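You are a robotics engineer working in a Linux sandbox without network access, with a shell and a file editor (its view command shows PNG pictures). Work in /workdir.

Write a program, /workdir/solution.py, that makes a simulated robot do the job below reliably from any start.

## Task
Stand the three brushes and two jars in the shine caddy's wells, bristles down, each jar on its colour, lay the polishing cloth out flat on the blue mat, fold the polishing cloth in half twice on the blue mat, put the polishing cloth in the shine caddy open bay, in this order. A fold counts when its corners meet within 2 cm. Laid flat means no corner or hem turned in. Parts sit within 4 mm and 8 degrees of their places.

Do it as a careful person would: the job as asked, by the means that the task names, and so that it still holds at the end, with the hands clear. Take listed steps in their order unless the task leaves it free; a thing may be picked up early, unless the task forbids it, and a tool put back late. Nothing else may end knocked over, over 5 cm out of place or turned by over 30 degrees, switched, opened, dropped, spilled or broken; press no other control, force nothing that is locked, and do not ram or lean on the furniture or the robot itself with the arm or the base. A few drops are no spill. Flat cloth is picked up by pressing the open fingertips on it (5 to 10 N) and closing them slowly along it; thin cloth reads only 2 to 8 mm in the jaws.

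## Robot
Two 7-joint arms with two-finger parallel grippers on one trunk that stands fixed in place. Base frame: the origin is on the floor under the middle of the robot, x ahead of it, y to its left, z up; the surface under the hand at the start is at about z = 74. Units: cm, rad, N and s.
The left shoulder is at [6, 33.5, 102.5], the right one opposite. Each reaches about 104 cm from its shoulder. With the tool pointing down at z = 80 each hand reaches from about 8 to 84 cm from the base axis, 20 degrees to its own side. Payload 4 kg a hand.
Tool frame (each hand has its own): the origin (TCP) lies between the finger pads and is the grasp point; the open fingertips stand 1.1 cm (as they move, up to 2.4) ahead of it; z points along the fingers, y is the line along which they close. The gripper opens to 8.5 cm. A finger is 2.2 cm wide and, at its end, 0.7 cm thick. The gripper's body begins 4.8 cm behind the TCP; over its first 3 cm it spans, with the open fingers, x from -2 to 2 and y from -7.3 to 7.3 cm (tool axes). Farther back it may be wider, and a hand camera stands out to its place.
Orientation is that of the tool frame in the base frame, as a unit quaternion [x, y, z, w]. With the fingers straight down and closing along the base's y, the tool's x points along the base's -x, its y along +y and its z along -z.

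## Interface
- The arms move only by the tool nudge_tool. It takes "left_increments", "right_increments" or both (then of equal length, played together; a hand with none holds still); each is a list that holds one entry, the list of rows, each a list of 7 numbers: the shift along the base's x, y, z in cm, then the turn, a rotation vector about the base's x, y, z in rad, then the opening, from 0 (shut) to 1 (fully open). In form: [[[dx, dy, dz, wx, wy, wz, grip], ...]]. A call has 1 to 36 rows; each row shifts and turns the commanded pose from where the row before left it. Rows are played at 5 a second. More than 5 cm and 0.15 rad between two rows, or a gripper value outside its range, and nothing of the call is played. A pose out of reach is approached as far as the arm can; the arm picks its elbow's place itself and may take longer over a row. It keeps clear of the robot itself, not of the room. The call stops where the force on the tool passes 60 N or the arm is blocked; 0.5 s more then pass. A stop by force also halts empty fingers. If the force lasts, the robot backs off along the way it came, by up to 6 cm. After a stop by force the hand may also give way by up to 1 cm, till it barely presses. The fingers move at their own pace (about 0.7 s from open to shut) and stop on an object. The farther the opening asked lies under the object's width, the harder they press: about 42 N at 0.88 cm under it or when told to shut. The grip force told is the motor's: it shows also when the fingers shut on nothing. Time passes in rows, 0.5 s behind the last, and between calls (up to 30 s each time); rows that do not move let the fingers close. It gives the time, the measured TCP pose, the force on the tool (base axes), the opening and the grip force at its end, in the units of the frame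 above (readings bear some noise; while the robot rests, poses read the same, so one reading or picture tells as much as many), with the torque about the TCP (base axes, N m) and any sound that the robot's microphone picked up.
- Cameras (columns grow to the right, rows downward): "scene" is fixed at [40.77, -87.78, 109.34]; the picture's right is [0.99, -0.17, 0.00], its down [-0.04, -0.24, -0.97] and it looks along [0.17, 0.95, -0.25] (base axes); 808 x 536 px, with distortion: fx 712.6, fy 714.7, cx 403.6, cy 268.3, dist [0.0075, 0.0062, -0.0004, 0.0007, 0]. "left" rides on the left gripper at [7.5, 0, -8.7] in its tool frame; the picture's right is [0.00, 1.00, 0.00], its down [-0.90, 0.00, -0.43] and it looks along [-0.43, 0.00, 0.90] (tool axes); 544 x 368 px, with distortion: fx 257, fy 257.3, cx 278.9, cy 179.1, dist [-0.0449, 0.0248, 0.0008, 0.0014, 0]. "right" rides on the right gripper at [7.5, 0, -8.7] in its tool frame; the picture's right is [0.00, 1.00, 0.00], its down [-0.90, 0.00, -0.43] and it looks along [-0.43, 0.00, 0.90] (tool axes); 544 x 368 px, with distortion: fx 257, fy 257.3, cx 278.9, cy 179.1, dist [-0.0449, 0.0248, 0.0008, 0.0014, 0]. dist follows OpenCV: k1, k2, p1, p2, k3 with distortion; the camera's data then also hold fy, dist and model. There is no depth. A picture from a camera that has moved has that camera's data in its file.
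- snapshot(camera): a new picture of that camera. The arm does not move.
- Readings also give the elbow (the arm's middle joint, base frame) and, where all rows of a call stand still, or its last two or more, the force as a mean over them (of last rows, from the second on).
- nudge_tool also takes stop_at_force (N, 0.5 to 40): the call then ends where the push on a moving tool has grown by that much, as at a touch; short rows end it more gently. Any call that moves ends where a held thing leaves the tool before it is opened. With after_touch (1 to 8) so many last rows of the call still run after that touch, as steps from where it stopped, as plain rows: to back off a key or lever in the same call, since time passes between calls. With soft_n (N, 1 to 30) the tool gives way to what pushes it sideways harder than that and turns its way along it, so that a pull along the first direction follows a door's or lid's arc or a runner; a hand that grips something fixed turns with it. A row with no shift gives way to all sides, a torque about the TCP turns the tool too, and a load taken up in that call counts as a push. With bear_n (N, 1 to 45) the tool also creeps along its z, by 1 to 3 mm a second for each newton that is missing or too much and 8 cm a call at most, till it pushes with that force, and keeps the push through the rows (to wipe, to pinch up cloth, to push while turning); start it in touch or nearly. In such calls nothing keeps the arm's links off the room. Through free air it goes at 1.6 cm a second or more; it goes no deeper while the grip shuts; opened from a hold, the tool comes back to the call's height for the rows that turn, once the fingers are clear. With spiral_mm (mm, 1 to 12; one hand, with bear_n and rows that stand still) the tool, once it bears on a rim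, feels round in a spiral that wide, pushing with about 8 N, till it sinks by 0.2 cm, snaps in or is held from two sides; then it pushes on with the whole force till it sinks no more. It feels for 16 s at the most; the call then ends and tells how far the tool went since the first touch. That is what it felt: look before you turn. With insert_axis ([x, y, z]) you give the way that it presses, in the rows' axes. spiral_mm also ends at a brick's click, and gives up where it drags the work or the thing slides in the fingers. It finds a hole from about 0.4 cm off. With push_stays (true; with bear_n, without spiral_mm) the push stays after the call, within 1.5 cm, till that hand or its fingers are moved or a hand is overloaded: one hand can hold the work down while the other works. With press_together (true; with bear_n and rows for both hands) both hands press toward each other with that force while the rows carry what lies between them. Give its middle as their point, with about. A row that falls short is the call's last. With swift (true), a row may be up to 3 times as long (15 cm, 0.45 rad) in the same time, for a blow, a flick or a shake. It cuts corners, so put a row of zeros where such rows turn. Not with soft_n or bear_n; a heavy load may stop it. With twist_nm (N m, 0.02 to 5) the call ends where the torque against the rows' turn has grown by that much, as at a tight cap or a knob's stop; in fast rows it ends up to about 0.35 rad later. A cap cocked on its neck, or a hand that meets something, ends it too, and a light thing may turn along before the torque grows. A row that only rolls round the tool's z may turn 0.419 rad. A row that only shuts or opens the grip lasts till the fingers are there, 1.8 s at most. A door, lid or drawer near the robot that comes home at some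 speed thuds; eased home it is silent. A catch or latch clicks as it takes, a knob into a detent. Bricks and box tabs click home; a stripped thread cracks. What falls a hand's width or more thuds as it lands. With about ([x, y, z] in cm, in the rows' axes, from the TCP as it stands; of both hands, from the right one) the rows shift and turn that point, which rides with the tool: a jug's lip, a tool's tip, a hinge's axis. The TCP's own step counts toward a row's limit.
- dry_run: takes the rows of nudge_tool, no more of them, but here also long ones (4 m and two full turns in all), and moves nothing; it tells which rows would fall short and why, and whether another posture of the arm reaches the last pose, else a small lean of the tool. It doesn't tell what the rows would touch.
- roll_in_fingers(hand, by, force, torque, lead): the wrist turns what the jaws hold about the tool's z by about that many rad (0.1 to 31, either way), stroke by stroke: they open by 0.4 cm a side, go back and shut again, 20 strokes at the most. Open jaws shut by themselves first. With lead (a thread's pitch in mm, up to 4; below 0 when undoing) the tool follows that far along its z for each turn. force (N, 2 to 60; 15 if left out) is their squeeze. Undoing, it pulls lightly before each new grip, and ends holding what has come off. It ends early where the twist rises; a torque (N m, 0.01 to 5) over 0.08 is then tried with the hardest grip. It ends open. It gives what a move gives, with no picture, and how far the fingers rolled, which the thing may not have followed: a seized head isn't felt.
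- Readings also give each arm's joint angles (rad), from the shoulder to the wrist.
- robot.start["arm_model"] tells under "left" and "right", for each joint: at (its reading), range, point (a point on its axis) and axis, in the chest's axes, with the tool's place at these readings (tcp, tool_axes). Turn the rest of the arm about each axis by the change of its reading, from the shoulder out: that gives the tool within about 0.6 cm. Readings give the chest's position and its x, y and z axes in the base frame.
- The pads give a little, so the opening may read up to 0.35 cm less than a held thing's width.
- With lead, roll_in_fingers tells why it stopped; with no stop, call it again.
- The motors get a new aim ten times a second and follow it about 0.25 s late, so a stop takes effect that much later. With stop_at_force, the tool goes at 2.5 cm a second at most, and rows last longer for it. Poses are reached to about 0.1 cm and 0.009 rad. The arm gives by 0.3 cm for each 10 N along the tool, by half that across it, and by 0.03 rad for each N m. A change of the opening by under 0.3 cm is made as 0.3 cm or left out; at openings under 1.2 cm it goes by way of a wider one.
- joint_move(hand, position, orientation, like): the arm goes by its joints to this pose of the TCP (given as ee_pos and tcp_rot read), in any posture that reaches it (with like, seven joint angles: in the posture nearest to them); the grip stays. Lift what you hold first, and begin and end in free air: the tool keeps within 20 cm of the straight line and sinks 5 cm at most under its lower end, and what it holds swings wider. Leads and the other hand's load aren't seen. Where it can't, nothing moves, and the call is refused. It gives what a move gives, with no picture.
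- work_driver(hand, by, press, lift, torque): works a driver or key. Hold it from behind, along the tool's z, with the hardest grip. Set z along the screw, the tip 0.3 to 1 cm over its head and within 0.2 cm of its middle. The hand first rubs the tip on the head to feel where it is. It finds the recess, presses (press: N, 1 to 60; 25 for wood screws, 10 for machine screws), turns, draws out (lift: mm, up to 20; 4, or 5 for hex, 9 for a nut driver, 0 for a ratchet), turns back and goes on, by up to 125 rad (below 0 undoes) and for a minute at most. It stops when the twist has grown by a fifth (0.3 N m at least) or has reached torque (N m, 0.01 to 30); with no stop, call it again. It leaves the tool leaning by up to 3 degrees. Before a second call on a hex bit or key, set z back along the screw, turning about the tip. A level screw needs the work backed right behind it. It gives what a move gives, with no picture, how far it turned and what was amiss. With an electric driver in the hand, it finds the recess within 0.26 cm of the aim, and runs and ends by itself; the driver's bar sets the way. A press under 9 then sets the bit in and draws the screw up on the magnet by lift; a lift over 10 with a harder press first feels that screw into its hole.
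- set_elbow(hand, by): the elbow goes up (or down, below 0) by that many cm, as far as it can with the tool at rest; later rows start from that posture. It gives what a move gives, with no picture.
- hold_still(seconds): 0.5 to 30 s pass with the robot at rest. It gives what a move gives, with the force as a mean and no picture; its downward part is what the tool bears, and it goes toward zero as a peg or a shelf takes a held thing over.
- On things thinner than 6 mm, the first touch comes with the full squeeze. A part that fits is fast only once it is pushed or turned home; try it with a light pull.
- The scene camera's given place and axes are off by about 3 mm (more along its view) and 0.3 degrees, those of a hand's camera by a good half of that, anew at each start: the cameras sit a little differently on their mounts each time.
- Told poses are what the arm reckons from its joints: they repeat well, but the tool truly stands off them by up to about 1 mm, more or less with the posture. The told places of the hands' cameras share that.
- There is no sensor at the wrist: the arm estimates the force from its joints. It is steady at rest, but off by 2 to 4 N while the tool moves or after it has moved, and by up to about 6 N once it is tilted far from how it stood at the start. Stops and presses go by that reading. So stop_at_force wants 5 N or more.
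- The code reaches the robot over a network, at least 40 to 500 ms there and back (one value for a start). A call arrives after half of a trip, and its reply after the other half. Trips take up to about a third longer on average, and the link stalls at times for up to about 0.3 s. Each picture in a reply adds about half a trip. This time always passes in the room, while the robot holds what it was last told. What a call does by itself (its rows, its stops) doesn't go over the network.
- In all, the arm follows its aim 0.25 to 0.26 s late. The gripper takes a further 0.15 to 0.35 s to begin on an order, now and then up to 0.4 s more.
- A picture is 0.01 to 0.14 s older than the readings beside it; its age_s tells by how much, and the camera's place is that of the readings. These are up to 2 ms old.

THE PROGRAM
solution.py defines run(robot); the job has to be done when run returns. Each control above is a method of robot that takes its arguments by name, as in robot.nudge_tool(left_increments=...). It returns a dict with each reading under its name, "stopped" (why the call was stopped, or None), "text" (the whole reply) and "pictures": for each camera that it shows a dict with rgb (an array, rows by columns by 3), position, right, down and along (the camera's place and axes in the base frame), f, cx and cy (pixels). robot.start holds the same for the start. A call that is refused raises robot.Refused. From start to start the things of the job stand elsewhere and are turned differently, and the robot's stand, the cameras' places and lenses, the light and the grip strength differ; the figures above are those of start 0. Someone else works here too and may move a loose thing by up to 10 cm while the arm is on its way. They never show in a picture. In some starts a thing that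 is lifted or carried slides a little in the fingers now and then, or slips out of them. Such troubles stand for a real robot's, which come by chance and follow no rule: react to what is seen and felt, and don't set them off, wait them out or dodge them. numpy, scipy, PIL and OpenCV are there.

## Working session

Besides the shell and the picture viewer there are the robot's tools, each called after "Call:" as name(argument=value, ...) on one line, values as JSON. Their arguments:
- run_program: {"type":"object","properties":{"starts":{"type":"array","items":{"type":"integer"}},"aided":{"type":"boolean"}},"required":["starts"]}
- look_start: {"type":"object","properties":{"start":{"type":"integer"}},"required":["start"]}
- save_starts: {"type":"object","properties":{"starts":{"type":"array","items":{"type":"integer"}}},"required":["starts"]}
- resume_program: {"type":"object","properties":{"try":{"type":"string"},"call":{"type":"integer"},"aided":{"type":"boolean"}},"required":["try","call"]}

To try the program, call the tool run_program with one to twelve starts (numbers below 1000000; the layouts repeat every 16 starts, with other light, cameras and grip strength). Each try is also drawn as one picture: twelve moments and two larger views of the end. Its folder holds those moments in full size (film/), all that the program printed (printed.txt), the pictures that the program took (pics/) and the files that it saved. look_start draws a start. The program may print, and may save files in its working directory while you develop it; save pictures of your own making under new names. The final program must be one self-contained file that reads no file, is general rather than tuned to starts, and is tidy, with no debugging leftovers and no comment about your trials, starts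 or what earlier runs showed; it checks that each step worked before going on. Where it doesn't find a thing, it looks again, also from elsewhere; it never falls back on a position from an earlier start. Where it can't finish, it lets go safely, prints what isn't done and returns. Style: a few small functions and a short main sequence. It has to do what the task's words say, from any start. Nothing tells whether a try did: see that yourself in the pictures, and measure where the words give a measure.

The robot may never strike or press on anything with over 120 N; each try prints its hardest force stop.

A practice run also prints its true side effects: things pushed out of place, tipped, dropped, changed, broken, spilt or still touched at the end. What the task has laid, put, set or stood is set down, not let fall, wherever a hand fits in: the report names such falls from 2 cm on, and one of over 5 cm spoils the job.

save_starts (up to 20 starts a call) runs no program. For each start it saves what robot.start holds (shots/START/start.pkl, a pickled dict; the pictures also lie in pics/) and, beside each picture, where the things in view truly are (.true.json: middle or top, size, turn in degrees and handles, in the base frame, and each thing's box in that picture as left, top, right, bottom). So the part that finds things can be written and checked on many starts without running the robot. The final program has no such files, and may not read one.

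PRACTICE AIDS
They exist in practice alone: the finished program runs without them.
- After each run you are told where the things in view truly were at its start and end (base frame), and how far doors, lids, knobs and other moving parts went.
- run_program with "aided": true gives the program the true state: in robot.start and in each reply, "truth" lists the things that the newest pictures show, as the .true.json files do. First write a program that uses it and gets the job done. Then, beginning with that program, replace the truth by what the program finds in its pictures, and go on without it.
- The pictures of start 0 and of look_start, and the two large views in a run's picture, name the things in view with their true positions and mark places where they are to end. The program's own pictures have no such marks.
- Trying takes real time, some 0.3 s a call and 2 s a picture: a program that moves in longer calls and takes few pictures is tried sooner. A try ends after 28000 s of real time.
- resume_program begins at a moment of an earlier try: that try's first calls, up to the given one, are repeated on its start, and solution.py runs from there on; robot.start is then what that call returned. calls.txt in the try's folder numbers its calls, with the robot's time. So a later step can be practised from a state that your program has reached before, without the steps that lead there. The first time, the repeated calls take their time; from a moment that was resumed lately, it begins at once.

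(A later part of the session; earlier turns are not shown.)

Call:
run_program(starts=[2,3,4,5,6,7,8,10,11,12,13,14], aided=true)

```text
start 2: the program ran to its end; ended at 418 s after 222 calls; force stops 0; side effects: none; picture: runs/063_start2/film.png
truly, at the start (base frame, cm): black cream jar middle [65.2, -23.6, 76.9], turned 0.0 degrees; brown cream jar middle [57.4, -23.6, 76.9], turned 0.0 degrees; dauber brush middle [71.8, -23.3, 78.7], turned -90.0 degrees; dauber brush middle [71.8, -31.3, 78.7], turned -90.0 degrees; shine brush middle [61.2, -31.3, 76.8], turned 0.0 degrees; polishing cloth middle [73.6, -4.6, 76.1], its own corners [[69.5, 3.0, 74.6], [65.0, -3.8, 74.2], [78.8, -6.6, 74.2], [82.2, 3.2, 74.3]], 26% lying open; blue mat top [70.8, 3.0, 74.1], turned -90.0 degrees; shine caddy open bay top [64.3, -27.3, 74.8], turned 0.0 degrees; thumb nut middle [55.8, -41.2, 74.7], turned -90.0 degrees; spacer middle [55.8, -46.8, 75.7], turned -90.0 degrees; thumb nut middle [62.0, -41.2, 74.7], turned -90.0 degrees; spacer middle [62.0, -46.8, 75.7], turned -90.0 degrees; navy cream jar middle [57.3, 26.3, 76.1], turned -90.0 degrees; thumb nut middle [68.2, -41.2, 74.7], turned -90.0 degrees; shine caddy middle [71.0, -27.3, 75.4], turned 0.0 degrees; suede brush middle [68.3, 26.3, 76.0], turned -2.0 degrees
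truly, at the end (base frame, cm): black cream jar middle [65.2, -23.6, 76.9], turned 0.0 degrees; brown cream jar middle [57.4, -23.6, 76.9], turned 0.0 degrees; dauber brush middle [71.8, -23.3, 78.7], turned -90.0 degrees; dauber brush middle [71.8, -31.3, 78.7], turned -90.0 degrees; shine brush middle [61.2, -31.3, 76.8], turned 0.0 degrees; polishing cloth middle [66.0, -0.5, 75.2], its own corners [[72.9, 10.0, 74.2], [72.2, 7.4, 74.2], [69.2, -0.9, 74.3], [72.9, -7.6, 74.5]], 32% lying open; blue mat top [70.8, 3.0, 74.1], turned -90.0 degrees; shine caddy open bay top [64.3, -27.3, 74.8], turned 0.0 degrees; thumb nut middle [55.8, -41.2, 74.7], turned -90.0 degrees; thumb nut middle [62.0, -41.2, 74.7], turned -90.0 degrees; spacer middle [55.8, -46.8, 75.7], turned -90.0 degrees; spacer middle [62.0, -46.8, 75.7], turned -90.0 degrees; thumb nut middle [68.2, -41.2, 74.7], turned -90.0 degrees; shine caddy middle [71.0, -27.3, 75.4], turned 0.0 degrees; spacer middle [68.2, -46.8, 75.7], turned -90.0 degrees; thumb nut middle [74.4, -41.2, 74.7], turned -90.0 degrees
truly, parts that move: brown carton right bottom flap turns from 90 (shut) to 0 (open) degrees: -0 at the start, -0 to -0 on the way, -0 at the end; brown carton right wall turns from 90 (shut) to 0 (open) degrees: 2 at the start, 2 to 2 on the way, 2 at the end; brown carton back bottom flap turns from 90 (shut) to 0 (open) degrees: 0 at the start, 0 to 0 on the way, 0 at the end; brown carton back wall turns from 90 (shut) to 0 (open) degrees: 178 at the start, 178 to 178 on the way, 178 at the end; brown carton right top flap turns from 90 (shut) to 0 (open) degrees: -0 at the start, -0 to -0 on the way, -0 at the end; brown carton back top flap turns from 90 (shut) to 0 (open) degrees: 0 at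 the start, 0 to 0 on the way, 0 at the end

start 3: the program ran to its end; ended at 416 s after 206 calls; force stops 0; side effects: none; picture: runs/063_start3/film.png
truly, at the start (base frame, cm): black cream jar middle [65.2, -13.6, 76.9], turned 0.0 degrees; brown cream jar middle [57.4, -13.6, 76.9], turned 0.0 degrees; dauber brush middle [71.8, -13.3, 78.7], turned -90.0 degrees; dauber brush middle [71.8, -21.3, 78.7], turned -90.0 degrees; shine brush middle [61.2, -21.3, 76.8], turned 0.0 degrees; polishing cloth middle [71.5, 10.3, 76.3], its own corners [[63.7, 17.2, 74.2], [62.8, 7.3, 74.3], [78.8, 11.3, 74.2], [73.8, 19.6, 74.5]], 27% lying open; blue mat top [70.8, 13.0, 74.1], turned -90.0 degrees; shine caddy open bay top [64.3, -17.3, 74.8], turned 0.0 degrees; navy cream jar middle [57.3, 36.3, 76.1], turned -90.0 degrees; thumb nut middle [55.8, -31.2, 74.7], turned -90.0 degrees; spacer middle [55.8, -36.8, 75.7], turned -90.0 degrees; suede brush middle [68.3, 36.3, 76.0], turned -2.0 degrees; thumb nut middle [62.0, -31.2, 74.7], turned -90.0 degrees; spacer middle [62.0, -36.8, 75.7], turned -90.0 degrees; thumb nut middle [68.2, -31.2, 74.7], turned -90.0 degrees; spacer middle [68.2, -36.8, 75.7], turned -90.0 degrees
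truly, at the end (base frame, cm): black cream jar middle [65.2, -13.6, 76.9], turned 0.0 degrees; brown cream jar middle [57.4, -13.6, 76.9], turned 0.0 degrees; dauber brush middle [71.8, -13.3, 78.7], turned -90.0 degrees; dauber brush middle [71.8, -21.3, 78.7], turned -90.0 degrees; shine brush middle [61.2, -21.3, 76.8], turned 0.0 degrees; polishing cloth middle [69.9, 13.4, 74.4], its own corners [[53.7, 4.8, 75.0], [84.9, 5.3, 74.5], [86.4, 25.5, 74.7], [54.2, 24.8, 74.2]], 86% lying open; blue mat top [70.8, 13.0, 74.1], turned -90.0 degrees; shine caddy open bay top [64.3, -17.3, 74.8], turned 0.0 degrees; thumb nut middle [55.8, -31.2, 74.7], turned -90.0 degrees; thumb nut middle [62.0, -31.2, 74.7], turned -90.0 degrees; spacer middle [55.8, -36.8, 75.7], turned -90.0 degrees; spacer middle [62.0, -36.8, 75.7], turned -90.0 degrees; thumb nut middle [68.2, -31.2, 74.7], turned -90.0 degrees; shine caddy middle [71.0, -17.3, 75.4], turned 0.0 degrees; spacer middle [68.2, -36.8, 75.7], turned -90.0 degrees; navy cream jar middle [57.3, 36.3, 76.1], turned -90.0 degrees
truly, parts that move: brown carton right bottom flap turns from 90 (shut) to 0 (open) degrees: -0 at the start, -0 to -0 on the way, -0 at the end; brown carton right wall turns from 90 (shut) to 0 (open) degrees: 2 at the start, 2 to 2 on the way, 2 at the end; brown carton back bottom flap turns from 90 (shut) to 0 (open) degrees: 0 at the start, 0 to 0 on the way, 0 at the end; brown carton back wall turns from 90 (shut) to 0 (open) degrees: 178 at the start, 178 to 178 on the way, 178 at the end; brown carton right top flap turns from 90 (shut) to 0 (open) degrees: -0 at the start, -0 to -0 on the way, -0 at the end; brown carton back top flap turns from 90 (shut) to 0 (open) degrees: 0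 at the start, 0 to 0 on the way, 0 at the end

start 4: the program ran to its end; ended at 717 s after 352 calls; force stops 0; side effects: none; picture: runs/063_start4/film.png
truly, at the start (base frame, cm): black cream jar middle [65.2, -13.6, 76.9], turned 0.0 degrees; brown cream jar middle [57.4, -13.6, 76.9], turned 0.0 degrees; dauber brush middle [71.8, -13.3, 78.7], turned -90.0 degrees; dauber brush middle [71.8, -21.3, 78.7], turned -90.0 degrees; shine brush middle [61.2, -21.3, 76.8], turned 0.0 degrees; polishing cloth middle [77.2, 4.6, 76.1], its own corners [[70.2, 12.6, 77.3], [68.8, 5.5, 74.2], [83.0, 1.4, 74.2], [86.7, 10.8, 76.1]], 25% lying open; blue mat top [70.8, 13.0, 74.1], turned -90.0 degrees; shine caddy open bay top [64.3, -17.3, 74.8], turned 0.0 degrees; thumb nut middle [55.8, -31.2, 74.7], turned -90.0 degrees; spacer middle [55.8, -36.8, 75.7], turned -90.0 degrees; thumb nut middle [62.0, -31.2, 74.7], turned -90.0 degrees; spacer middle [62.0, -36.8, 75.7], turned -90.0 degrees; thumb nut middle [68.2, -31.2, 74.7], turned -90.0 degrees; spacer middle [68.2, -36.8, 75.7], turned -90.0 degrees; sole brush middle [56.3, -46.5, 76.0], turned -88.0 degrees; sole brush middle [62.5, -46.5, 76.0], turned -91.0 degrees
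truly, at the end (base frame, cm): black cream jar middle [65.2, -13.6, 76.9], turned 0.0 degrees; brown cream jar middle [57.4, -13.6, 76.9], turned 0.0 degrees; dauber brush middle [71.8, -13.3, 78.7], turned -90.0 degrees; dauber brush middle [71.8, -21.3, 78.7], turned -90.0 degrees; shine brush middle [61.2, -21.3, 76.8], turned 0.0 degrees; polishing cloth middle [64.8, 11.7, 75.2], its own corners [[67.8, 18.9, 74.2], [72.0, 17.0, 74.6], [74.7, 12.7, 74.9], [73.6, 11.5, 74.4]], 27% lying open; blue mat top [70.8, 13.0, 74.1], turned -90.0 degrees; shine caddy open bay top [64.3, -17.3, 74.8], turned 0.0 degrees; thumb nut middle [55.8, -31.2, 74.7], turned -90.0 degrees; thumb nut middle [62.0, -31.2, 74.7], turned -90.0 degrees; spacer middle [55.8, -36.8, 75.7], turned -90.0 degrees; spacer middle [62.0, -36.8, 75.7], turned -90.0 degrees; thumb nut middle [68.2, -31.2, 74.7], turned -90.0 degrees; shine caddy middle [71.0, -17.3, 75.4], turned 0.0 degrees; spacer middle [68.2, -36.8, 75.7], turned -90.0 degrees; navy cream jar middle [57.3, 36.3, 76.1], turned -90.0 degrees
truly, parts that move: brown carton right bottom flap turns from 90 (shut) to 0 (open) degrees: -0 at the start, -0 to -0 on the way, -0 at the end; brown carton right wall turns from 90 (shut) to 0 (open) degrees: 2 at the start, 2 to 2 on the way, 2 at the end; brown carton back bottom flap turns from 90 (shut) to 0 (open) degrees: 0 at the start, 0 to 0 on the way, 0 at the end; brown carton back wall turns from 90 (shut) to 0 (open) degrees: 178 at the start, 178 to 178 on the way, 178 at the end; brown carton right top flap turns from 90 (shut) to 0 (open) degrees: -0 at the start, -0 to -0 on the way, -0 at the end; brown carton back top flap turns from 90 (shut) to 0 (open) degrees: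 0 at the start, 0 to 0 on the way, 0 at the end; brown carton front bottom flap turns from 90 (shut) to 0 (open) degrees: 0 at the start, 0 to 0 on the way, 0 at the end

start 5: the program ran to its end; ended at 468 s after 250 calls; force stops 0; side effects: none; picture: runs/063_start5/film.png
truly, at the start (base frame, cm): black cream jar middle [65.2, -23.6, 76.9], turned 0.0 degrees; brown cream jar middle [57.4, -23.6, 76.9], turned 0.0 degrees; dauber brush middle [71.8, -23.3, 78.7], turned -90.0 degrees; dauber brush middle [71.8, -31.3, 78.7], turned -90.0 degrees; shine brush middle [61.2, -31.3, 76.8], turned 0.0 degrees; polishing cloth middle [78.4, 0.7, 76.0], its own corners [[69.9, 6.0, 74.2], [72.1, -4.4, 74.2], [86.4, 5.6, 74.2], [83.3, 9.1, 75.0]], 27% lying open; blue mat top [70.8, 3.0, 74.1], turned -90.0 degrees; shine caddy open bay top [64.3, -27.3, 74.8], turned 0.0 degrees; thumb nut middle [55.8, -41.2, 74.7], turned -90.0 degrees; spacer middle [55.8, -46.8, 75.7], turned -90.0 degrees; navy cream jar middle [57.3, 26.3, 76.1], turned -90.0 degrees; thumb nut middle [62.0, -41.2, 74.7], turned -90.0 degrees; spacer middle [62.0, -46.8, 75.7], turned -90.0 degrees; suede brush middle [68.3, 26.3, 76.0], turned -2.0 degrees; thumb nut middle [68.2, -41.2, 74.7], turned -90.0 degrees; sole brush middle [56.3, -56.5, 76.0], turned -88.0 degrees
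truly, at the end (base frame, cm): black cream jar middle [65.2, -23.6, 76.9], turned 0.0 degrees; brown cream jar middle [57.4, -23.6, 76.9], turned 0.0 degrees; dauber brush middle [71.8, -23.3, 78.7], turned -90.0 degrees; dauber brush middle [71.8, -31.3, 78.7], turned -90.0 degrees; shine brush middle [61.2, -31.3, 76.8], turned 0.0 degrees; polishing cloth middle [64.6, 2.6, 74.7], its own corners [[72.7, 8.2, 75.0], [70.7, 8.5, 74.2], [72.6, 8.7, 74.3], [72.7, 9.1, 75.3]], 25% lying open; blue mat top [70.8, 3.0, 74.1], turned -90.0 degrees; shine caddy open bay top [64.3, -27.3, 74.8], turned 0.0 degrees; thumb nut middle [55.8, -41.2, 74.7], turned -90.0 degrees; thumb nut middle [62.0, -41.2, 74.7], turned -90.0 degrees; spacer middle [55.8, -46.8, 75.7], turned -90.0 degrees; spacer middle [62.0, -46.8, 75.7], turned -90.0 degrees; thumb nut middle [68.2, -41.2, 74.7], turned -90.0 degrees; shine caddy middle [71.0, -27.3, 75.4], turned 0.0 degrees; spacer middle [68.2, -46.8, 75.7], turned -90.0 degrees; navy cream jar middle [57.3, 26.3, 76.1], turned -90.0 degrees
truly, parts that move: brown carton right bottom flap turns from 90 (shut) to 0 (open) degrees: -0 at the start, -0 to -0 on the way, -0 at the end; brown carton right wall turns from 90 (shut) to 0 (open) degrees: 2 at the start, 2 to 2 on the way, 2 at the end; brown carton back bottom flap turns from 90 (shut) to 0 (open) degrees: 0 at the start, 0 to 0 on the way, 0 at the end; brown carton back wall turns from 90 (shut) to 0 (open) degrees: 178 at the start, 178 to 178 on the way, 178 at the end; brown carton right top flap turns from 90 (shut) to 0 (open) degrees: -0 at the start, -0 to -0 on the way, -0 at the end; brown carton back top flap turns from 90 (shut) to 0 (open) degrees: 0 at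 the start, 0 to 0 on the way, 0 at the end; brown carton front bottom flap turns from 90 (shut) to 0 (open) degrees: 0 at the start, 0 to 0 on the way, 0 at the end

start 6: the program ran to its end; ended at 577 s after 291 calls; force stops 0; side effects: none; picture: runs/063_start6/film.png
truly, at the start (base frame, cm): black cream jar middle [65.2, -23.6, 76.9], turned 0.0 degrees; brown cream jar middle [57.4, -23.6, 76.9], turned 0.0 degrees; dauber brush middle [71.8, -23.3, 78.7], turned -90.0 degrees; dauber brush middle [71.8, -31.3, 78.7], turned -90.0 degrees; shine brush middle [61.2, -31.3, 76.8], turned 0.0 degrees; polishing cloth middle [78.0, -0.4, 76.1], its own corners [[69.5, 4.5, 75.7], [70.6, -4.5, 74.2], [84.8, 0.9, 74.2], [81.8, 10.4, 74.4]], 26% lying open; blue mat top [70.8, 3.0, 74.1], turned -90.0 degrees; shine caddy open bay top [64.3, -27.3, 74.8], turned 0.0 degrees; navy cream jar middle [57.3, 26.3, 76.1], turned -90.0 degrees; thumb nut middle [55.8, -41.2, 74.7], turned -90.0 degrees; spacer middle [55.8, -46.8, 75.7], turned -90.0 degrees; suede brush middle [68.3, 26.3, 76.0], turned -2.0 degrees; thumb nut middle [62.0, -41.2, 74.7], turned -90.0 degrees; spacer middle [62.0, -46.8, 75.7], turned -90.0 degrees; sole brush middle [56.3, -56.5, 76.0], turned -88.0 degrees; thumb nut middle [68.2, -41.2, 74.7], turned -90.0 degrees
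truly, at the end (base frame, cm): black cream jar middle [65.2, -23.6, 76.9], turned 0.0 degrees; brown cream jar middle [57.4, -23.6, 76.9], turned 0.0 degrees; dauber brush middle [71.8, -23.3, 78.7], turned -90.0 degrees; dauber brush middle [71.8, -31.3, 78.7], turned -90.0 degrees; shine brush middle [61.2, -31.3, 76.8], turned 0.0 degrees; polishing cloth middle [64.8, 2.9, 74.6], its own corners [[72.4, 9.2, 74.3], [72.8, 9.0, 74.2], [72.8, 9.1, 74.4], [71.4, 9.3, 74.2]], 26% lying open; blue mat top [70.8, 3.0, 74.1], turned -90.0 degrees; shine caddy open bay top [64.3, -27.3, 74.8], turned 0.0 degrees; thumb nut middle [55.8, -41.2, 74.7], turned -90.0 degrees; thumb nut middle [62.0, -41.2, 74.7], turned -90.0 degrees; spacer middle [55.8, -46.8, 75.7], turned -90.0 degrees; spacer middle [62.0, -46.8, 75.7], turned -90.0 degrees; thumb nut middle [68.2, -41.2, 74.7], turned -90.0 degrees; shine caddy middle [71.0, -27.3, 75.4], turned 0.0 degrees; spacer middle [68.2, -46.8, 75.7], turned -90.0 degrees; navy cream jar middle [57.3, 26.3, 76.1], turned -90.0 degrees
truly, parts that move: brown carton right bottom flap turns from 90 (shut) to 0 (open) degrees: -0 at the start, -0 to -0 on the way, -0 at the end; brown carton right wall turns from 90 (shut) to 0 (open) degrees: 2 at the start, 2 to 2 on the way, 2 at the end; brown carton back bottom flap turns from 90 (shut) to 0 (open) degrees: 0 at the start, 0 to 0 on the way, 0 at the end; brown carton back wall turns from 90 (shut) to 0 (open) degrees: 178 at the start, 178 to 178 on the way, 178 at the end; brown carton right top flap turns from 90 (shut) to 0 (open) degrees: -0 at the start, -0 to -0 on the way, -0 at the end; brown carton back top flap turns from 90 (shut) to 0 (open) degrees: 0 at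 the start, 0 to 0 on the way, 0 at the end

start 7: the program ran to its end; ended at 438 s after 239 calls; force stops 0; side effects: none; picture: runs/063_start7/film.png
truly, at the start (base frame, cm): black cream jar middle [65.2, -23.6, 76.9], turned 0.0 degrees; brown cream jar middle [57.4, -23.6, 76.9], turned 0.0 degrees; dauber brush middle [71.8, -23.3, 78.7], turned -90.0 degrees; dauber brush middle [71.8, -31.3, 78.7], turned -90.0 degrees; shine brush middle [61.2, -31.3, 76.8], turned 0.0 degrees; polishing cloth middle [77.8, -0.6, 76.2], its own corners [[69.3, 5.1, 74.2], [70.1, -4.4, 74.2], [84.0, 1.8, 74.2], [78.9, 10.3, 74.6]], 27% lying open; blue mat top [70.8, 3.0, 74.1], turned -90.0 degrees; shine caddy open bay top [64.3, -27.3, 74.8], turned 0.0 degrees; navy cream jar middle [57.3, 26.3, 76.1], turned -90.0 degrees; suede brush middle [68.3, 26.3, 76.0], turned -2.0 degrees; thumb nut middle [55.8, -41.2, 74.7], turned -90.0 degrees; spacer middle [55.8, -46.8, 75.7], turned -90.0 degrees; thumb nut middle [62.0, -41.2, 74.7], turned -90.0 degrees; spacer middle [62.0, -46.8, 75.7], turned -90.0 degrees; lace box middle [81.0, 26.3, 75.3], turned 2.0 degrees; brown carton right bottom flap middle [58.3, 40.5, 74.5], turned to -0.0 degrees (shut 90.0, open 0.0)
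truly, at the end (base frame, cm): black cream jar middle [65.2, -23.6, 76.9], turned 0.0 degrees; brown cream jar middle [57.4, -23.6, 76.9], turned 0.0 degrees; dauber brush middle [71.8, -23.3, 78.7], turned -90.0 degrees; dauber brush middle [71.8, -31.3, 78.7], turned -90.0 degrees; shine brush middle [61.2, -31.3, 76.8], turned 0.0 degrees; polishing cloth middle [67.6, 3.8, 74.4], its own corners [[51.0, 15.4, 74.9], [81.1, 16.6, 74.2], [84.1, -8.6, 74.9], [54.3, -7.5, 74.2]], 95% lying open; blue mat top [70.8, 3.0, 74.1], turned -90.0 degrees; shine caddy open bay top [64.3, -27.3, 74.8], turned 0.0 degrees; thumb nut middle [55.8, -41.2, 74.7], turned -90.0 degrees; thumb nut middle [62.0, -41.2, 74.7], turned -90.0 degrees; spacer middle [55.8, -46.8, 75.7], turned -90.0 degrees; spacer middle [62.0, -46.8, 75.7], turned -90.0 degrees; thumb nut middle [68.2, -41.2, 74.7], turned -90.0 degrees; shine caddy middle [71.0, -27.3, 75.4], turned 0.0 degrees; spacer middle [68.2, -46.8, 75.7], turned -90.0 degrees; navy cream jar middle [57.3, 26.3, 76.1], turned -90.0 degrees
truly, parts that move: brown carton right bottom flap turns from 90 (shut) to 0 (open) degrees: -0 at the start, -0 to -0 on the way, -0 at the end; brown carton right wall turns from 90 (shut) to 0 (open) degrees: 2 at the start, 2 to 2 on the way, 2 at the end; brown carton back bottom flap turns from 90 (shut) to 0 (open) degrees: 0 at the start, 0 to 0 on the way, 0 at the end; brown carton back wall turns from 90 (shut) to 0 (open) degrees: 178 at the start, 178 to 178 on the way, 178 at the end; brown carton right top flap turns from 90 (shut) to 0 (open) degrees: -0 at the start, -0 to -0 on the way, -0 at the end; brown carton back top flap turns from 90 (shut) to 0 (open) degrees: 0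 at the start, 0 to 0 on the way, 0 at the end; brown carton left bottom flap turns from 90 (shut) to 0 (open) degrees: 0 at the start, 0 to 0 on the way, 0 at the end

start 8: the program ran to its end; ended at 416 s after 261 calls; force stops 0; side effects: none; picture: runs/063_start8/film.png
truly, at the start (base frame, cm): black cream jar middle [65.2, -23.6, 76.9], turned 0.0 degrees; brown cream jar middle [57.4, -23.6, 76.9], turned 0.0 degrees; dauber brush middle [71.8, -23.3, 78.7], turned -90.0 degrees; dauber brush middle [71.8, -31.3, 78.7], turned -90.0 degrees; shine brush middle [61.2, -31.3, 76.8], turned 0.0 degrees; polishing cloth middle [79.1, 1.2, 75.9], its own corners [[70.7, 7.0, 74.2], [70.1, -1.2, 74.4], [86.1, 0.7, 74.2], [85.0, 12.5, 74.4]], 33% lying open; blue mat top [70.8, 3.0, 74.1], turned -90.0 degrees; shine caddy open bay top [64.3, -27.3, 74.8], turned 0.0 degrees; navy cream jar middle [57.3, 26.3, 76.1], turned -90.0 degrees; spacer middle [55.8, -46.8, 75.7], turned -90.0 degrees; thumb nut middle [55.8, -41.2, 74.7], turned -90.0 degrees; spacer middle [62.0, -46.8, 75.7], turned -90.0 degrees; thumb nut middle [62.0, -41.2, 74.7], turned -90.0 degrees; suede brush middle [68.3, 26.3, 76.0], turned -2.0 degrees; sole brush middle [56.3, -56.5, 76.0], turned -88.0 degrees; spacer middle [68.2, -46.8, 75.7], turned -90.0 degrees
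truly, at the end (base frame, cm): black cream jar middle [65.2, -23.6, 76.9], turned 0.0 degrees; brown cream jar middle [57.4, -23.6, 76.9], turned 0.0 degrees; dauber brush middle [71.8, -23.3, 78.7], turned -90.0 degrees; dauber brush middle [71.8, -31.3, 78.7], turned -90.0 degrees; shine brush middle [61.2, -31.3, 76.8], turned 0.0 degrees; polishing cloth middle [64.6, 1.9, 75.0], its own corners [[72.2, 8.1, 74.4], [68.7, 6.1, 74.2], [73.4, 7.5, 74.6], [73.5, 6.8, 74.9]], 26% lying open; blue mat top [70.8, 3.0, 74.1], turned -90.0 degrees; shine caddy open bay top [64.3, -27.3, 74.8], turned 0.0 degrees; thumb nut middle [55.8, -41.2, 74.7], turned -90.0 degrees; thumb nut middle [62.0, -41.2, 74.7], turned -90.0 degrees; spacer middle [55.8, -46.8, 75.7], turned -90.0 degrees; spacer middle [62.0, -46.8, 75.7], turned -90.0 degrees; thumb nut middle [68.2, -41.2, 74.7], turned -90.0 degrees; shine caddy middle [71.0, -27.3, 75.4], turned 0.0 degrees; spacer middle [68.2, -46.8, 75.7], turned -90.0 degrees; navy cream jar middle [57.3, 26.3, 76.1], turned -90.0 degrees
truly, parts that move: brown carton right bottom flap turns from 90 (shut) to 0 (open) degrees: -0 at the start, -0 to -0 on the way, -0 at the end; brown carton right wall turns from 90 (shut) to 0 (open) degrees: 2 at the start, 2 to 2 on the way, 2 at the end; brown carton back bottom flap turns from 90 (shut) to 0 (open) degrees: 0 at the start, 0 to 0 on the way, 0 at the end; brown carton back wall turns from 90 (shut) to 0 (open) degrees: 178 at the start, 178 to 178 on the way, 178 at the end; brown carton right top flap turns from 90 (shut) to 0 (open) degrees: -0 at the start, -0 to -0 on the way, -0 at the end; brown carton back top flap turns from 90 (shut) to 0 (open) degrees: 0 at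 the start, 0 to 0 on the way, 0 at the end

start 10: the program ran to its end; ended at 508 s after 269 calls; force stops 0; side effects: none; picture: runs/063_start10/film.png
truly, at the start (base frame, cm): black cream jar middle [65.2, -23.6, 76.9], turned 0.0 degrees; brown cream jar middle [57.4, -23.6, 76.9], turned 0.0 degrees; dauber brush middle [71.8, -23.3, 78.7], turned -90.0 degrees; dauber brush middle [71.8, -31.3, 78.7], turned -90.0 degrees; shine brush middle [61.2, -31.3, 76.8], turned 0.0 degrees; polishing cloth middle [73.0, -5.8, 76.2], its own corners [[64.5, -0.6, 74.4], [64.6, -7.0, 74.2], [78.0, -5.2, 74.2], [79.8, 2.5, 74.8]], 25% lying open; blue mat top [70.8, 3.0, 74.1], turned -90.0 degrees; shine caddy open bay top [64.3, -27.3, 74.8], turned 0.0 degrees; thumb nut middle [55.8, -41.2, 74.7], turned -90.0 degrees; spacer middle [55.8, -46.8, 75.7], turned -90.0 degrees; thumb nut middle [62.0, -41.2, 74.7], turned -90.0 degrees; spacer middle [62.0, -46.8, 75.7], turned -90.0 degrees; navy cream jar middle [57.3, 26.3, 76.1], turned -90.0 degrees; thumb nut middle [68.2, -41.2, 74.7], turned -90.0 degrees; spacer middle [68.2, -46.8, 75.7], turned -90.0 degrees; suede brush middle [68.3, 26.3, 76.0], turned -2.0 degrees
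truly, at the end (base frame, cm): black cream jar middle [65.2, -23.6, 76.9], turned 0.0 degrees; brown cream jar middle [57.4, -23.6, 76.9], turned 0.0 degrees; dauber brush middle [71.8, -23.3, 78.7], turned -90.0 degrees; dauber brush middle [71.8, -31.3, 78.7], turned -90.0 degrees; shine brush middle [61.2, -31.3, 76.8], turned 0.0 degrees; polishing cloth middle [64.7, 1.4, 74.9], its own corners [[72.3, 8.1, 74.2], [70.3, 5.8, 74.7], [72.7, 2.3, 74.2], [74.3, 4.2, 75.3]], 27% lying open; blue mat top [70.8, 3.0, 74.1], turned -90.0 degrees; shine caddy open bay top [64.3, -27.3, 74.8], turned 0.0 degrees; thumb nut middle [55.8, -41.2, 74.7], turned -90.0 degrees; thumb nut middle [62.0, -41.2, 74.7], turned -90.0 degrees; spacer middle [55.8, -46.8, 75.7], turned -90.0 degrees; spacer middle [62.0, -46.8, 75.7], turned -90.0 degrees; thumb nut middle [68.2, -41.2, 74.7], turned -90.0 degrees; shine caddy middle [71.0, -27.3, 75.4], turned 0.0 degrees; spacer middle [68.2, -46.8, 75.7], turned -90.0 degrees; navy cream jar middle [57.3, 26.3, 76.1], turned -90.0 degrees
truly, parts that move: brown carton right wall turns from 90 (shut) to 0 (open) degrees: 2 at the start, 2 to 2 on the way, 2 at the end; brown carton back bottom flap turns from 90 (shut) to 0 (open) degrees: 0 at the start, 0 to 0 on the way, 0 at the end; brown carton back wall turns from 90 (shut) to 0 (open) degrees: 178 at the start, 178 to 178 on the way, 178 at the end; brown carton right top flap turns from 90 (shut) to 0 (open) degrees: -0 at the start, -0 to -0 on the way, -0 at the end; brown carton right bottom flap turns from 90 (shut) to 0 (open) degrees: -0 at the start, -0 to -0 on the way, -0 at the end; brown carton back top flap turns from 90 (shut) to 0 (open) degrees: 0 at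 the start, 0 to 0 on the way, 0 at the end; brown carton front bottom flap turns from 90 (shut) to 0 (open) degrees: 0 at the start, 0 to 0 on the way, 0 at the end

start 11: the program ran to its end; ended at 629 s after 341 calls; force stops 0; side effects: none; picture: runs/063_start11/film.png
truly, at the start (base frame, cm): black cream jar middle [65.2, -23.6, 76.9], turned 0.0 degrees; brown cream jar middle [57.4, -23.6, 76.9], turned 0.0 degrees; dauber brush middle [71.8, -23.3, 78.7], turned -90.0 degrees; dauber brush middle [71.8, -31.3, 78.7], turned -90.0 degrees; shine brush middle [61.2, -31.3, 76.8], turned 0.0 degrees; polishing cloth middle [78.1, -6.7, 76.0], its own corners [[73.6, 1.4, 74.2], [69.3, -7.6, 74.5], [84.9, -9.7, 74.2], [84.1, 0.9, 74.3]], 24% lying open; blue mat top [70.8, 3.0, 74.1], turned -90.0 degrees; shine caddy open bay top [64.3, -27.3, 74.8], turned 0.0 degrees; navy cream jar middle [57.3, 26.3, 76.1], turned -90.0 degrees; thumb nut middle [55.8, -41.2, 74.7], turned -90.0 degrees; suede brush middle [68.3, 26.3, 76.0], turned -2.0 degrees; spacer middle [55.8, -46.8, 75.7], turned -90.0 degrees; thumb nut middle [62.0, -41.2, 74.7], turned -90.0 degrees; spacer middle [62.0, -46.8, 75.7], turned -90.0 degrees; sole brush middle [56.3, -56.5, 76.0], turned -88.0 degrees; thumb nut middle [68.2, -41.2, 74.7], turned -90.0 degrees
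truly, at the end (base frame, cm): black cream jar middle [65.2, -23.6, 76.9], turned 0.0 degrees; brown cream jar middle [57.4, -23.6, 76.9], turned 0.0 degrees; dauber brush middle [71.8, -23.3, 78.7], turned -90.0 degrees; dauber brush middle [71.8, -31.3, 78.7], turned -90.0 degrees; shine brush middle [61.2, -31.3, 76.8], turned 0.0 degrees; polishing cloth middle [70.6, 2.2, 74.5], its own corners [[54.3, -7.9, 75.2], [85.5, -6.4, 74.6], [87.2, 14.4, 74.2], [56.0, 13.3, 76.6]], 86% lying open; blue mat top [70.8, 3.0, 74.1], turned -90.0 degrees; shine caddy open bay top [64.3, -27.3, 74.8], turned 0.0 degrees; thumb nut middle [55.8, -41.2, 74.7], turned -90.0 degrees; thumb nut middle [62.0, -41.2, 74.7], turned -90.0 degrees; spacer middle [55.8, -46.8, 75.7], turned -90.0 degrees; spacer middle [62.0, -46.8, 75.7], turned -90.0 degrees; thumb nut middle [68.2, -41.2, 74.7], turned -90.0 degrees; shine caddy middle [71.0, -27.3, 75.4], turned 0.0 degrees; spacer middle [68.2, -46.8, 75.7], turned -90.0 degrees; navy cream jar middle [57.3, 26.3, 76.1], turned -90.0 degrees
truly, parts that move: brown carton right wall turns from 90 (shut) to 0 (open) degrees: 2 at the start, 2 to 2 on the way, 2 at the end; brown carton back bottom flap turns from 90 (shut) to 0 (open) degrees: 0 at the start, 0 to 0 on the way, 0 at the end; brown carton back wall turns from 90 (shut) to 0 (open) degrees: 178 at the start, 178 to 178 on the way, 178 at the end; brown carton right top flap turns from 90 (shut) to 0 (open) degrees: -0 at the start, -0 to -0 on the way, -0 at the end; brown carton right bottom flap turns from 90 (shut) to 0 (open) degrees: -0 at the start, -0 to -0 on the way, -0 at the end; brown carton back top flap turns from 90 (shut) to 0 (open) degrees: 0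 at the start, 0 to 0 on the way, 0 at the end

start 12: the program ran to its end; ended at 669 s after 289 calls; force stops 0; side effects: none; picture: runs/063_start12/film.png
truly, at the start (base frame, cm): black cream jar middle [65.2, -18.6, 76.9], turned 0.0 degrees; brown cream jar middle [57.4, -18.6, 76.9], turned 0.0 degrees; dauber brush middle [71.8, -18.3, 78.7], turned -90.0 degrees; dauber brush middle [71.8, -26.3, 78.7], turned -90.0 degrees; shine brush middle [61.2, -26.3, 76.8], turned 0.0 degrees; polishing cloth middle [71.8, 0.0, 76.1], its own corners [[63.2, 4.9, 74.2], [62.9, -0.8, 74.2], [78.3, -0.5, 74.4], [77.1, 9.5, 74.7]], 27% lying open; blue mat top [70.8, 8.0, 74.1], turned -90.0 degrees; shine caddy open bay top [64.3, -22.3, 74.8], turned 0.0 degrees; navy cream jar middle [57.3, 31.3, 76.1], turned -90.0 degrees; suede brush middle [68.3, 31.3, 76.0], turned -2.0 degrees; thumb nut middle [55.8, -36.2, 74.7], turned -90.0 degrees; spacer middle [55.8, -41.8, 75.7], turned -90.0 degrees; lace box middle [81.0, 31.3, 75.3], turned 2.0 degrees; shiny stud middle [95.4, 9.8, 90.8], turned -90.0 degrees; thumb nut middle [62.0, -36.2, 74.7], turned -90.0 degrees; brown carton right bottom flap middle [58.3, 45.5, 74.5], turned to -0.0 degrees (shut 90.0, open 0.0)
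truly, at the end (base frame, cm): black cream jar middle [65.2, -18.6, 76.9], turned 0.0 degrees; brown cream jar middle [57.4, -18.6, 76.9], turned 0.0 degrees; dauber brush middle [71.8, -18.3, 78.7], turned -90.0 degrees; dauber brush middle [71.8, -26.3, 78.7], turned -90.0 degrees; shine brush middle [61.2, -26.3, 76.8], turned 0.0 degrees; polishing cloth middle [66.2, 4.7, 75.3], its own corners [[72.3, 13.1, 74.5], [73.5, 15.4, 74.2], [75.3, 2.1, 74.2], [69.0, -2.9, 75.0]], 34% lying open; blue mat top [70.8, 8.0, 74.1], turned -90.0 degrees; shine caddy open bay top [64.3, -22.3, 74.8], turned 0.0 degrees; thumb nut middle [55.8, -36.2, 74.7], turned -90.0 degrees; thumb nut middle [62.0, -36.2, 74.7], turned -90.0 degrees; spacer middle [55.8, -41.8, 75.7], turned -90.0 degrees; spacer middle [62.0, -41.8, 75.7], turned -90.0 degrees; thumb nut middle [68.2, -36.2, 74.7], turned -90.0 degrees; shine caddy middle [71.0, -22.3, 75.4], turned 0.0 degrees; spacer middle [68.2, -41.8, 75.7], turned -90.0 degrees; navy cream jar middle [57.3, 31.3, 76.1], turned -90.0 degrees
truly, parts that move: brown carton right bottom flap turns from 90 (shut) to 0 (open) degrees: -0 at the start, -0 to -0 on the way, -0 at the end; brown carton right wall turns from 90 (shut) to 0 (open) degrees: 2 at the start, 2 to 2 on the way, 2 at the end; brown carton back bottom flap turns from 90 (shut) to 0 (open) degrees: 0 at the start, 0 to 0 on the way, 0 at the end; brown carton back wall turns from 90 (shut) to 0 (open) degrees: 178 at the start, 178 to 178 on the way, 178 at the end; brown carton right top flap turns from 90 (shut) to 0 (open) degrees: -0 at the start, -0 to -0 on the way, -0 at the end; brown carton back top flap turns from 90 (shut) to 0 (open) degrees: 0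 at the start, 0 to 0 on the way, 0 at the end

start 13: the program ran to its end; ended at 523 s after 267 calls; force stops 0; side effects: none; picture: runs/063_start13/film.png
truly, at the start (base frame, cm): black cream jar middle [65.2, -18.6, 76.9], turned 0.0 degrees; brown cream jar middle [57.4, -18.6, 76.9], turned 0.0 degrees; dauber brush middle [71.8, -18.3, 78.7], turned -90.0 degrees; dauber brush middle [71.8, -26.3, 78.7], turned -90.0 degrees; shine brush middle [61.2, -26.3, 76.8], turned 0.0 degrees; polishing cloth middle [80.2, -0.4, 76.3], its own corners [[72.9, 5.5, 74.2], [72.4, -3.8, 74.2], [89.0, -1.2, 74.4], [84.7, 10.0, 74.2]], 29% lying open; blue mat top [70.8, 8.0, 74.1], turned -90.0 degrees; shine caddy open bay top [64.3, -22.3, 74.8], turned 0.0 degrees; thumb nut middle [55.8, -36.2, 74.7], turned -90.0 degrees; spacer middle [55.8, -41.8, 75.7], turned -90.0 degrees; thumb nut middle [62.0, -36.2, 74.7], turned -90.0 degrees; spacer middle [62.0, -41.8, 75.7], turned -90.0 degrees; sole brush middle [56.3, -51.5, 76.0], turned -88.0 degrees; thumb nut middle [68.2, -36.2, 74.7], turned -90.0 degrees; navy cream jar middle [57.3, 31.3, 76.1], turned -90.0 degrees; spacer middle [68.2, -41.8, 75.7], turned -90.0 degrees
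truly, at the end (base frame, cm): black cream jar middle [65.2, -18.6, 76.9], turned 0.0 degrees; brown cream jar middle [57.4, -18.6, 76.9], turned 0.0 degrees; dauber brush middle [71.8, -18.3, 78.7], turned -90.0 degrees; dauber brush middle [71.8, -26.3, 78.7], turned -90.0 degrees; shine brush middle [61.2, -26.3, 76.8], turned 0.0 degrees; polishing cloth middle [64.3, 8.3, 74.8], its own corners [[72.4, 14.9, 74.4], [69.3, 14.4, 74.2], [71.6, 14.8, 74.4], [72.5, 14.1, 74.2]], 25% lying open; blue mat top [70.8, 8.0, 74.1], turned -90.0 degrees; shine caddy open bay top [64.3, -22.3, 74.8], turned 0.0 degrees; thumb nut middle [55.8, -36.2, 74.7], turned -90.0 degrees; thumb nut middle [62.0, -36.2, 74.7], turned -90.0 degrees; spacer middle [55.8, -41.8, 75.7], turned -90.0 degrees; spacer middle [62.0, -41.8, 75.7], turned -90.0 degrees; thumb nut middle [68.2, -36.2, 74.7], turned -90.0 degrees; shine caddy middle [71.0, -22.3, 75.4], turned 0.0 degrees; spacer middle [68.2, -41.8, 75.7], turned -90.0 degrees; navy cream jar middle [57.3, 31.3, 76.1], turned -90.0 degrees
truly, parts that move: brown carton right bottom flap turns from 90 (shut) to 0 (open) degrees: -0 at the start, -0 to -0 on the way, -0 at the end; brown carton right wall turns from 90 (shut) to 0 (open) degrees: 2 at the start, 2 to 2 on the way, 2 at the end; brown carton back bottom flap turns from 90 (shut) to 0 (open) degrees: 0 at the start, 0 to 0 on the way, 0 at the end; brown carton back wall turns from 90 (shut) to 0 (open) degrees: 178 at the start, 178 to 178 on the way, 178 at the end; brown carton right top flap turns from 90 (shut) to 0 (open) degrees: -0 at the start, -0 to -0 on the way, -0 at the end; brown carton back top flap turns from 90 (shut) to 0 (open) degrees: 0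 at the start, 0 to 0 on the way, 0 at the end

start 14: the program ran to its end; ended at 588 s after 339 calls; force stops 0; side effects: none; picture: runs/063_start14/film.png
truly, at the start (base frame, cm): black cream jar middle [65.2, -23.6, 76.9], turned 0.0 degrees; brown cream jar middle [57.4, -23.6, 76.9], turned 0.0 degrees; dauber brush middle [71.8, -23.3, 78.7], turned -90.0 degrees; dauber brush middle [71.8, -31.3, 78.7], turned -90.0 degrees; shine brush middle [61.2, -31.3, 76.8], turned 0.0 degrees; polishing cloth middle [82.4, -5.2, 76.0], its own corners [[74.1, 2.2, 74.2], [73.9, -7.5, 74.2], [92.7, -7.5, 74.2], [85.6, 5.3, 75.2]], 31% lying open; blue mat top [70.8, 3.0, 74.1], turned -90.0 degrees; shine caddy open bay top [64.3, -27.3, 74.8], turned 0.0 degrees; thumb nut middle [55.8, -41.2, 74.7], turned -90.0 degrees; thumb nut middle [62.0, -41.2, 74.7], turned -90.0 degrees; spacer middle [55.8, -46.8, 75.7], turned -90.0 degrees; spacer middle [62.0, -46.8, 75.7], turned -90.0 degrees; navy cream jar middle [57.3, 26.3, 76.1], turned -90.0 degrees; thumb nut middle [68.2, -41.2, 74.7], turned -90.0 degrees; spacer middle [68.2, -46.8, 75.7], turned -90.0 degrees; shine caddy middle [71.0, -27.3, 75.4], turned 0.0 degrees
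truly, at the end (base frame, cm): black cream jar middle [65.2, -23.6, 76.9], turned 0.0 degrees; brown cream jar middle [57.4, -23.6, 76.9], turned 0.0 degrees; dauber brush middle [71.8, -23.3, 78.7], turned -90.0 degrees; dauber brush middle [71.8, -31.3, 78.7], turned -90.0 degrees; shine brush middle [61.2, -31.3, 76.8], turned 0.0 degrees; polishing cloth middle [65.3, -0.3, 75.4], its own corners [[71.8, -3.7, 74.3], [75.5, -0.8, 74.2], [72.4, 8.4, 74.4], [68.2, 8.6, 74.2]], 32% lying open; blue mat top [70.8, 3.0, 74.1], turned -90.0 degrees; shine caddy open bay top [64.3, -27.3, 74.8], turned 0.0 degrees; thumb nut middle [55.8, -41.2, 74.7], turned -90.0 degrees; thumb nut middle [62.0, -41.2, 74.7], turned -90.0 degrees; spacer middle [55.8, -46.8, 75.7], turned -90.0 degrees; spacer middle [62.0, -46.8, 75.7], turned -90.0 degrees; thumb nut middle [68.2, -41.2, 74.7], turned -90.0 degrees; shine caddy middle [71.0, -27.3, 75.4], turned 0.0 degrees; spacer middle [68.2, -46.8, 75.7], turned -90.0 degrees; navy cream jar middle [57.3, 26.3, 76.1], turned -90.0 degrees
truly, parts that move: brown carton right wall turns from 90 (shut) to 0 (open) degrees: 2 at the start, 2 to 2 on the way, 2 at the end; brown carton back bottom flap turns from 90 (shut) to 0 (open) degrees: 0 at the start, 0 to 0 on the way, 0 at the end; brown carton back wall turns from 90 (shut) to 0 (open) degrees: 178 at the start, 178 to 178 on the way, 178 at the end; brown carton right top flap turns from 90 (shut) to 0 (open) degrees: -0 at the start, -0 to -0 on the way, -0 at the end; brown carton right bottom flap turns from 90 (shut) to 0 (open) degrees: -0 at the start, -0 to -0 on the way, -0 at the end; brown carton back top flap turns from 90 (shut) to 0 (open) degrees: 0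 at the start, 0 to 0 on the way, 0 at the end; brown carton front bottom flap turns from 90 (shut) to 0 (open) degrees: 0 at the start, 0 to 0 on the way, 0 at the end
```

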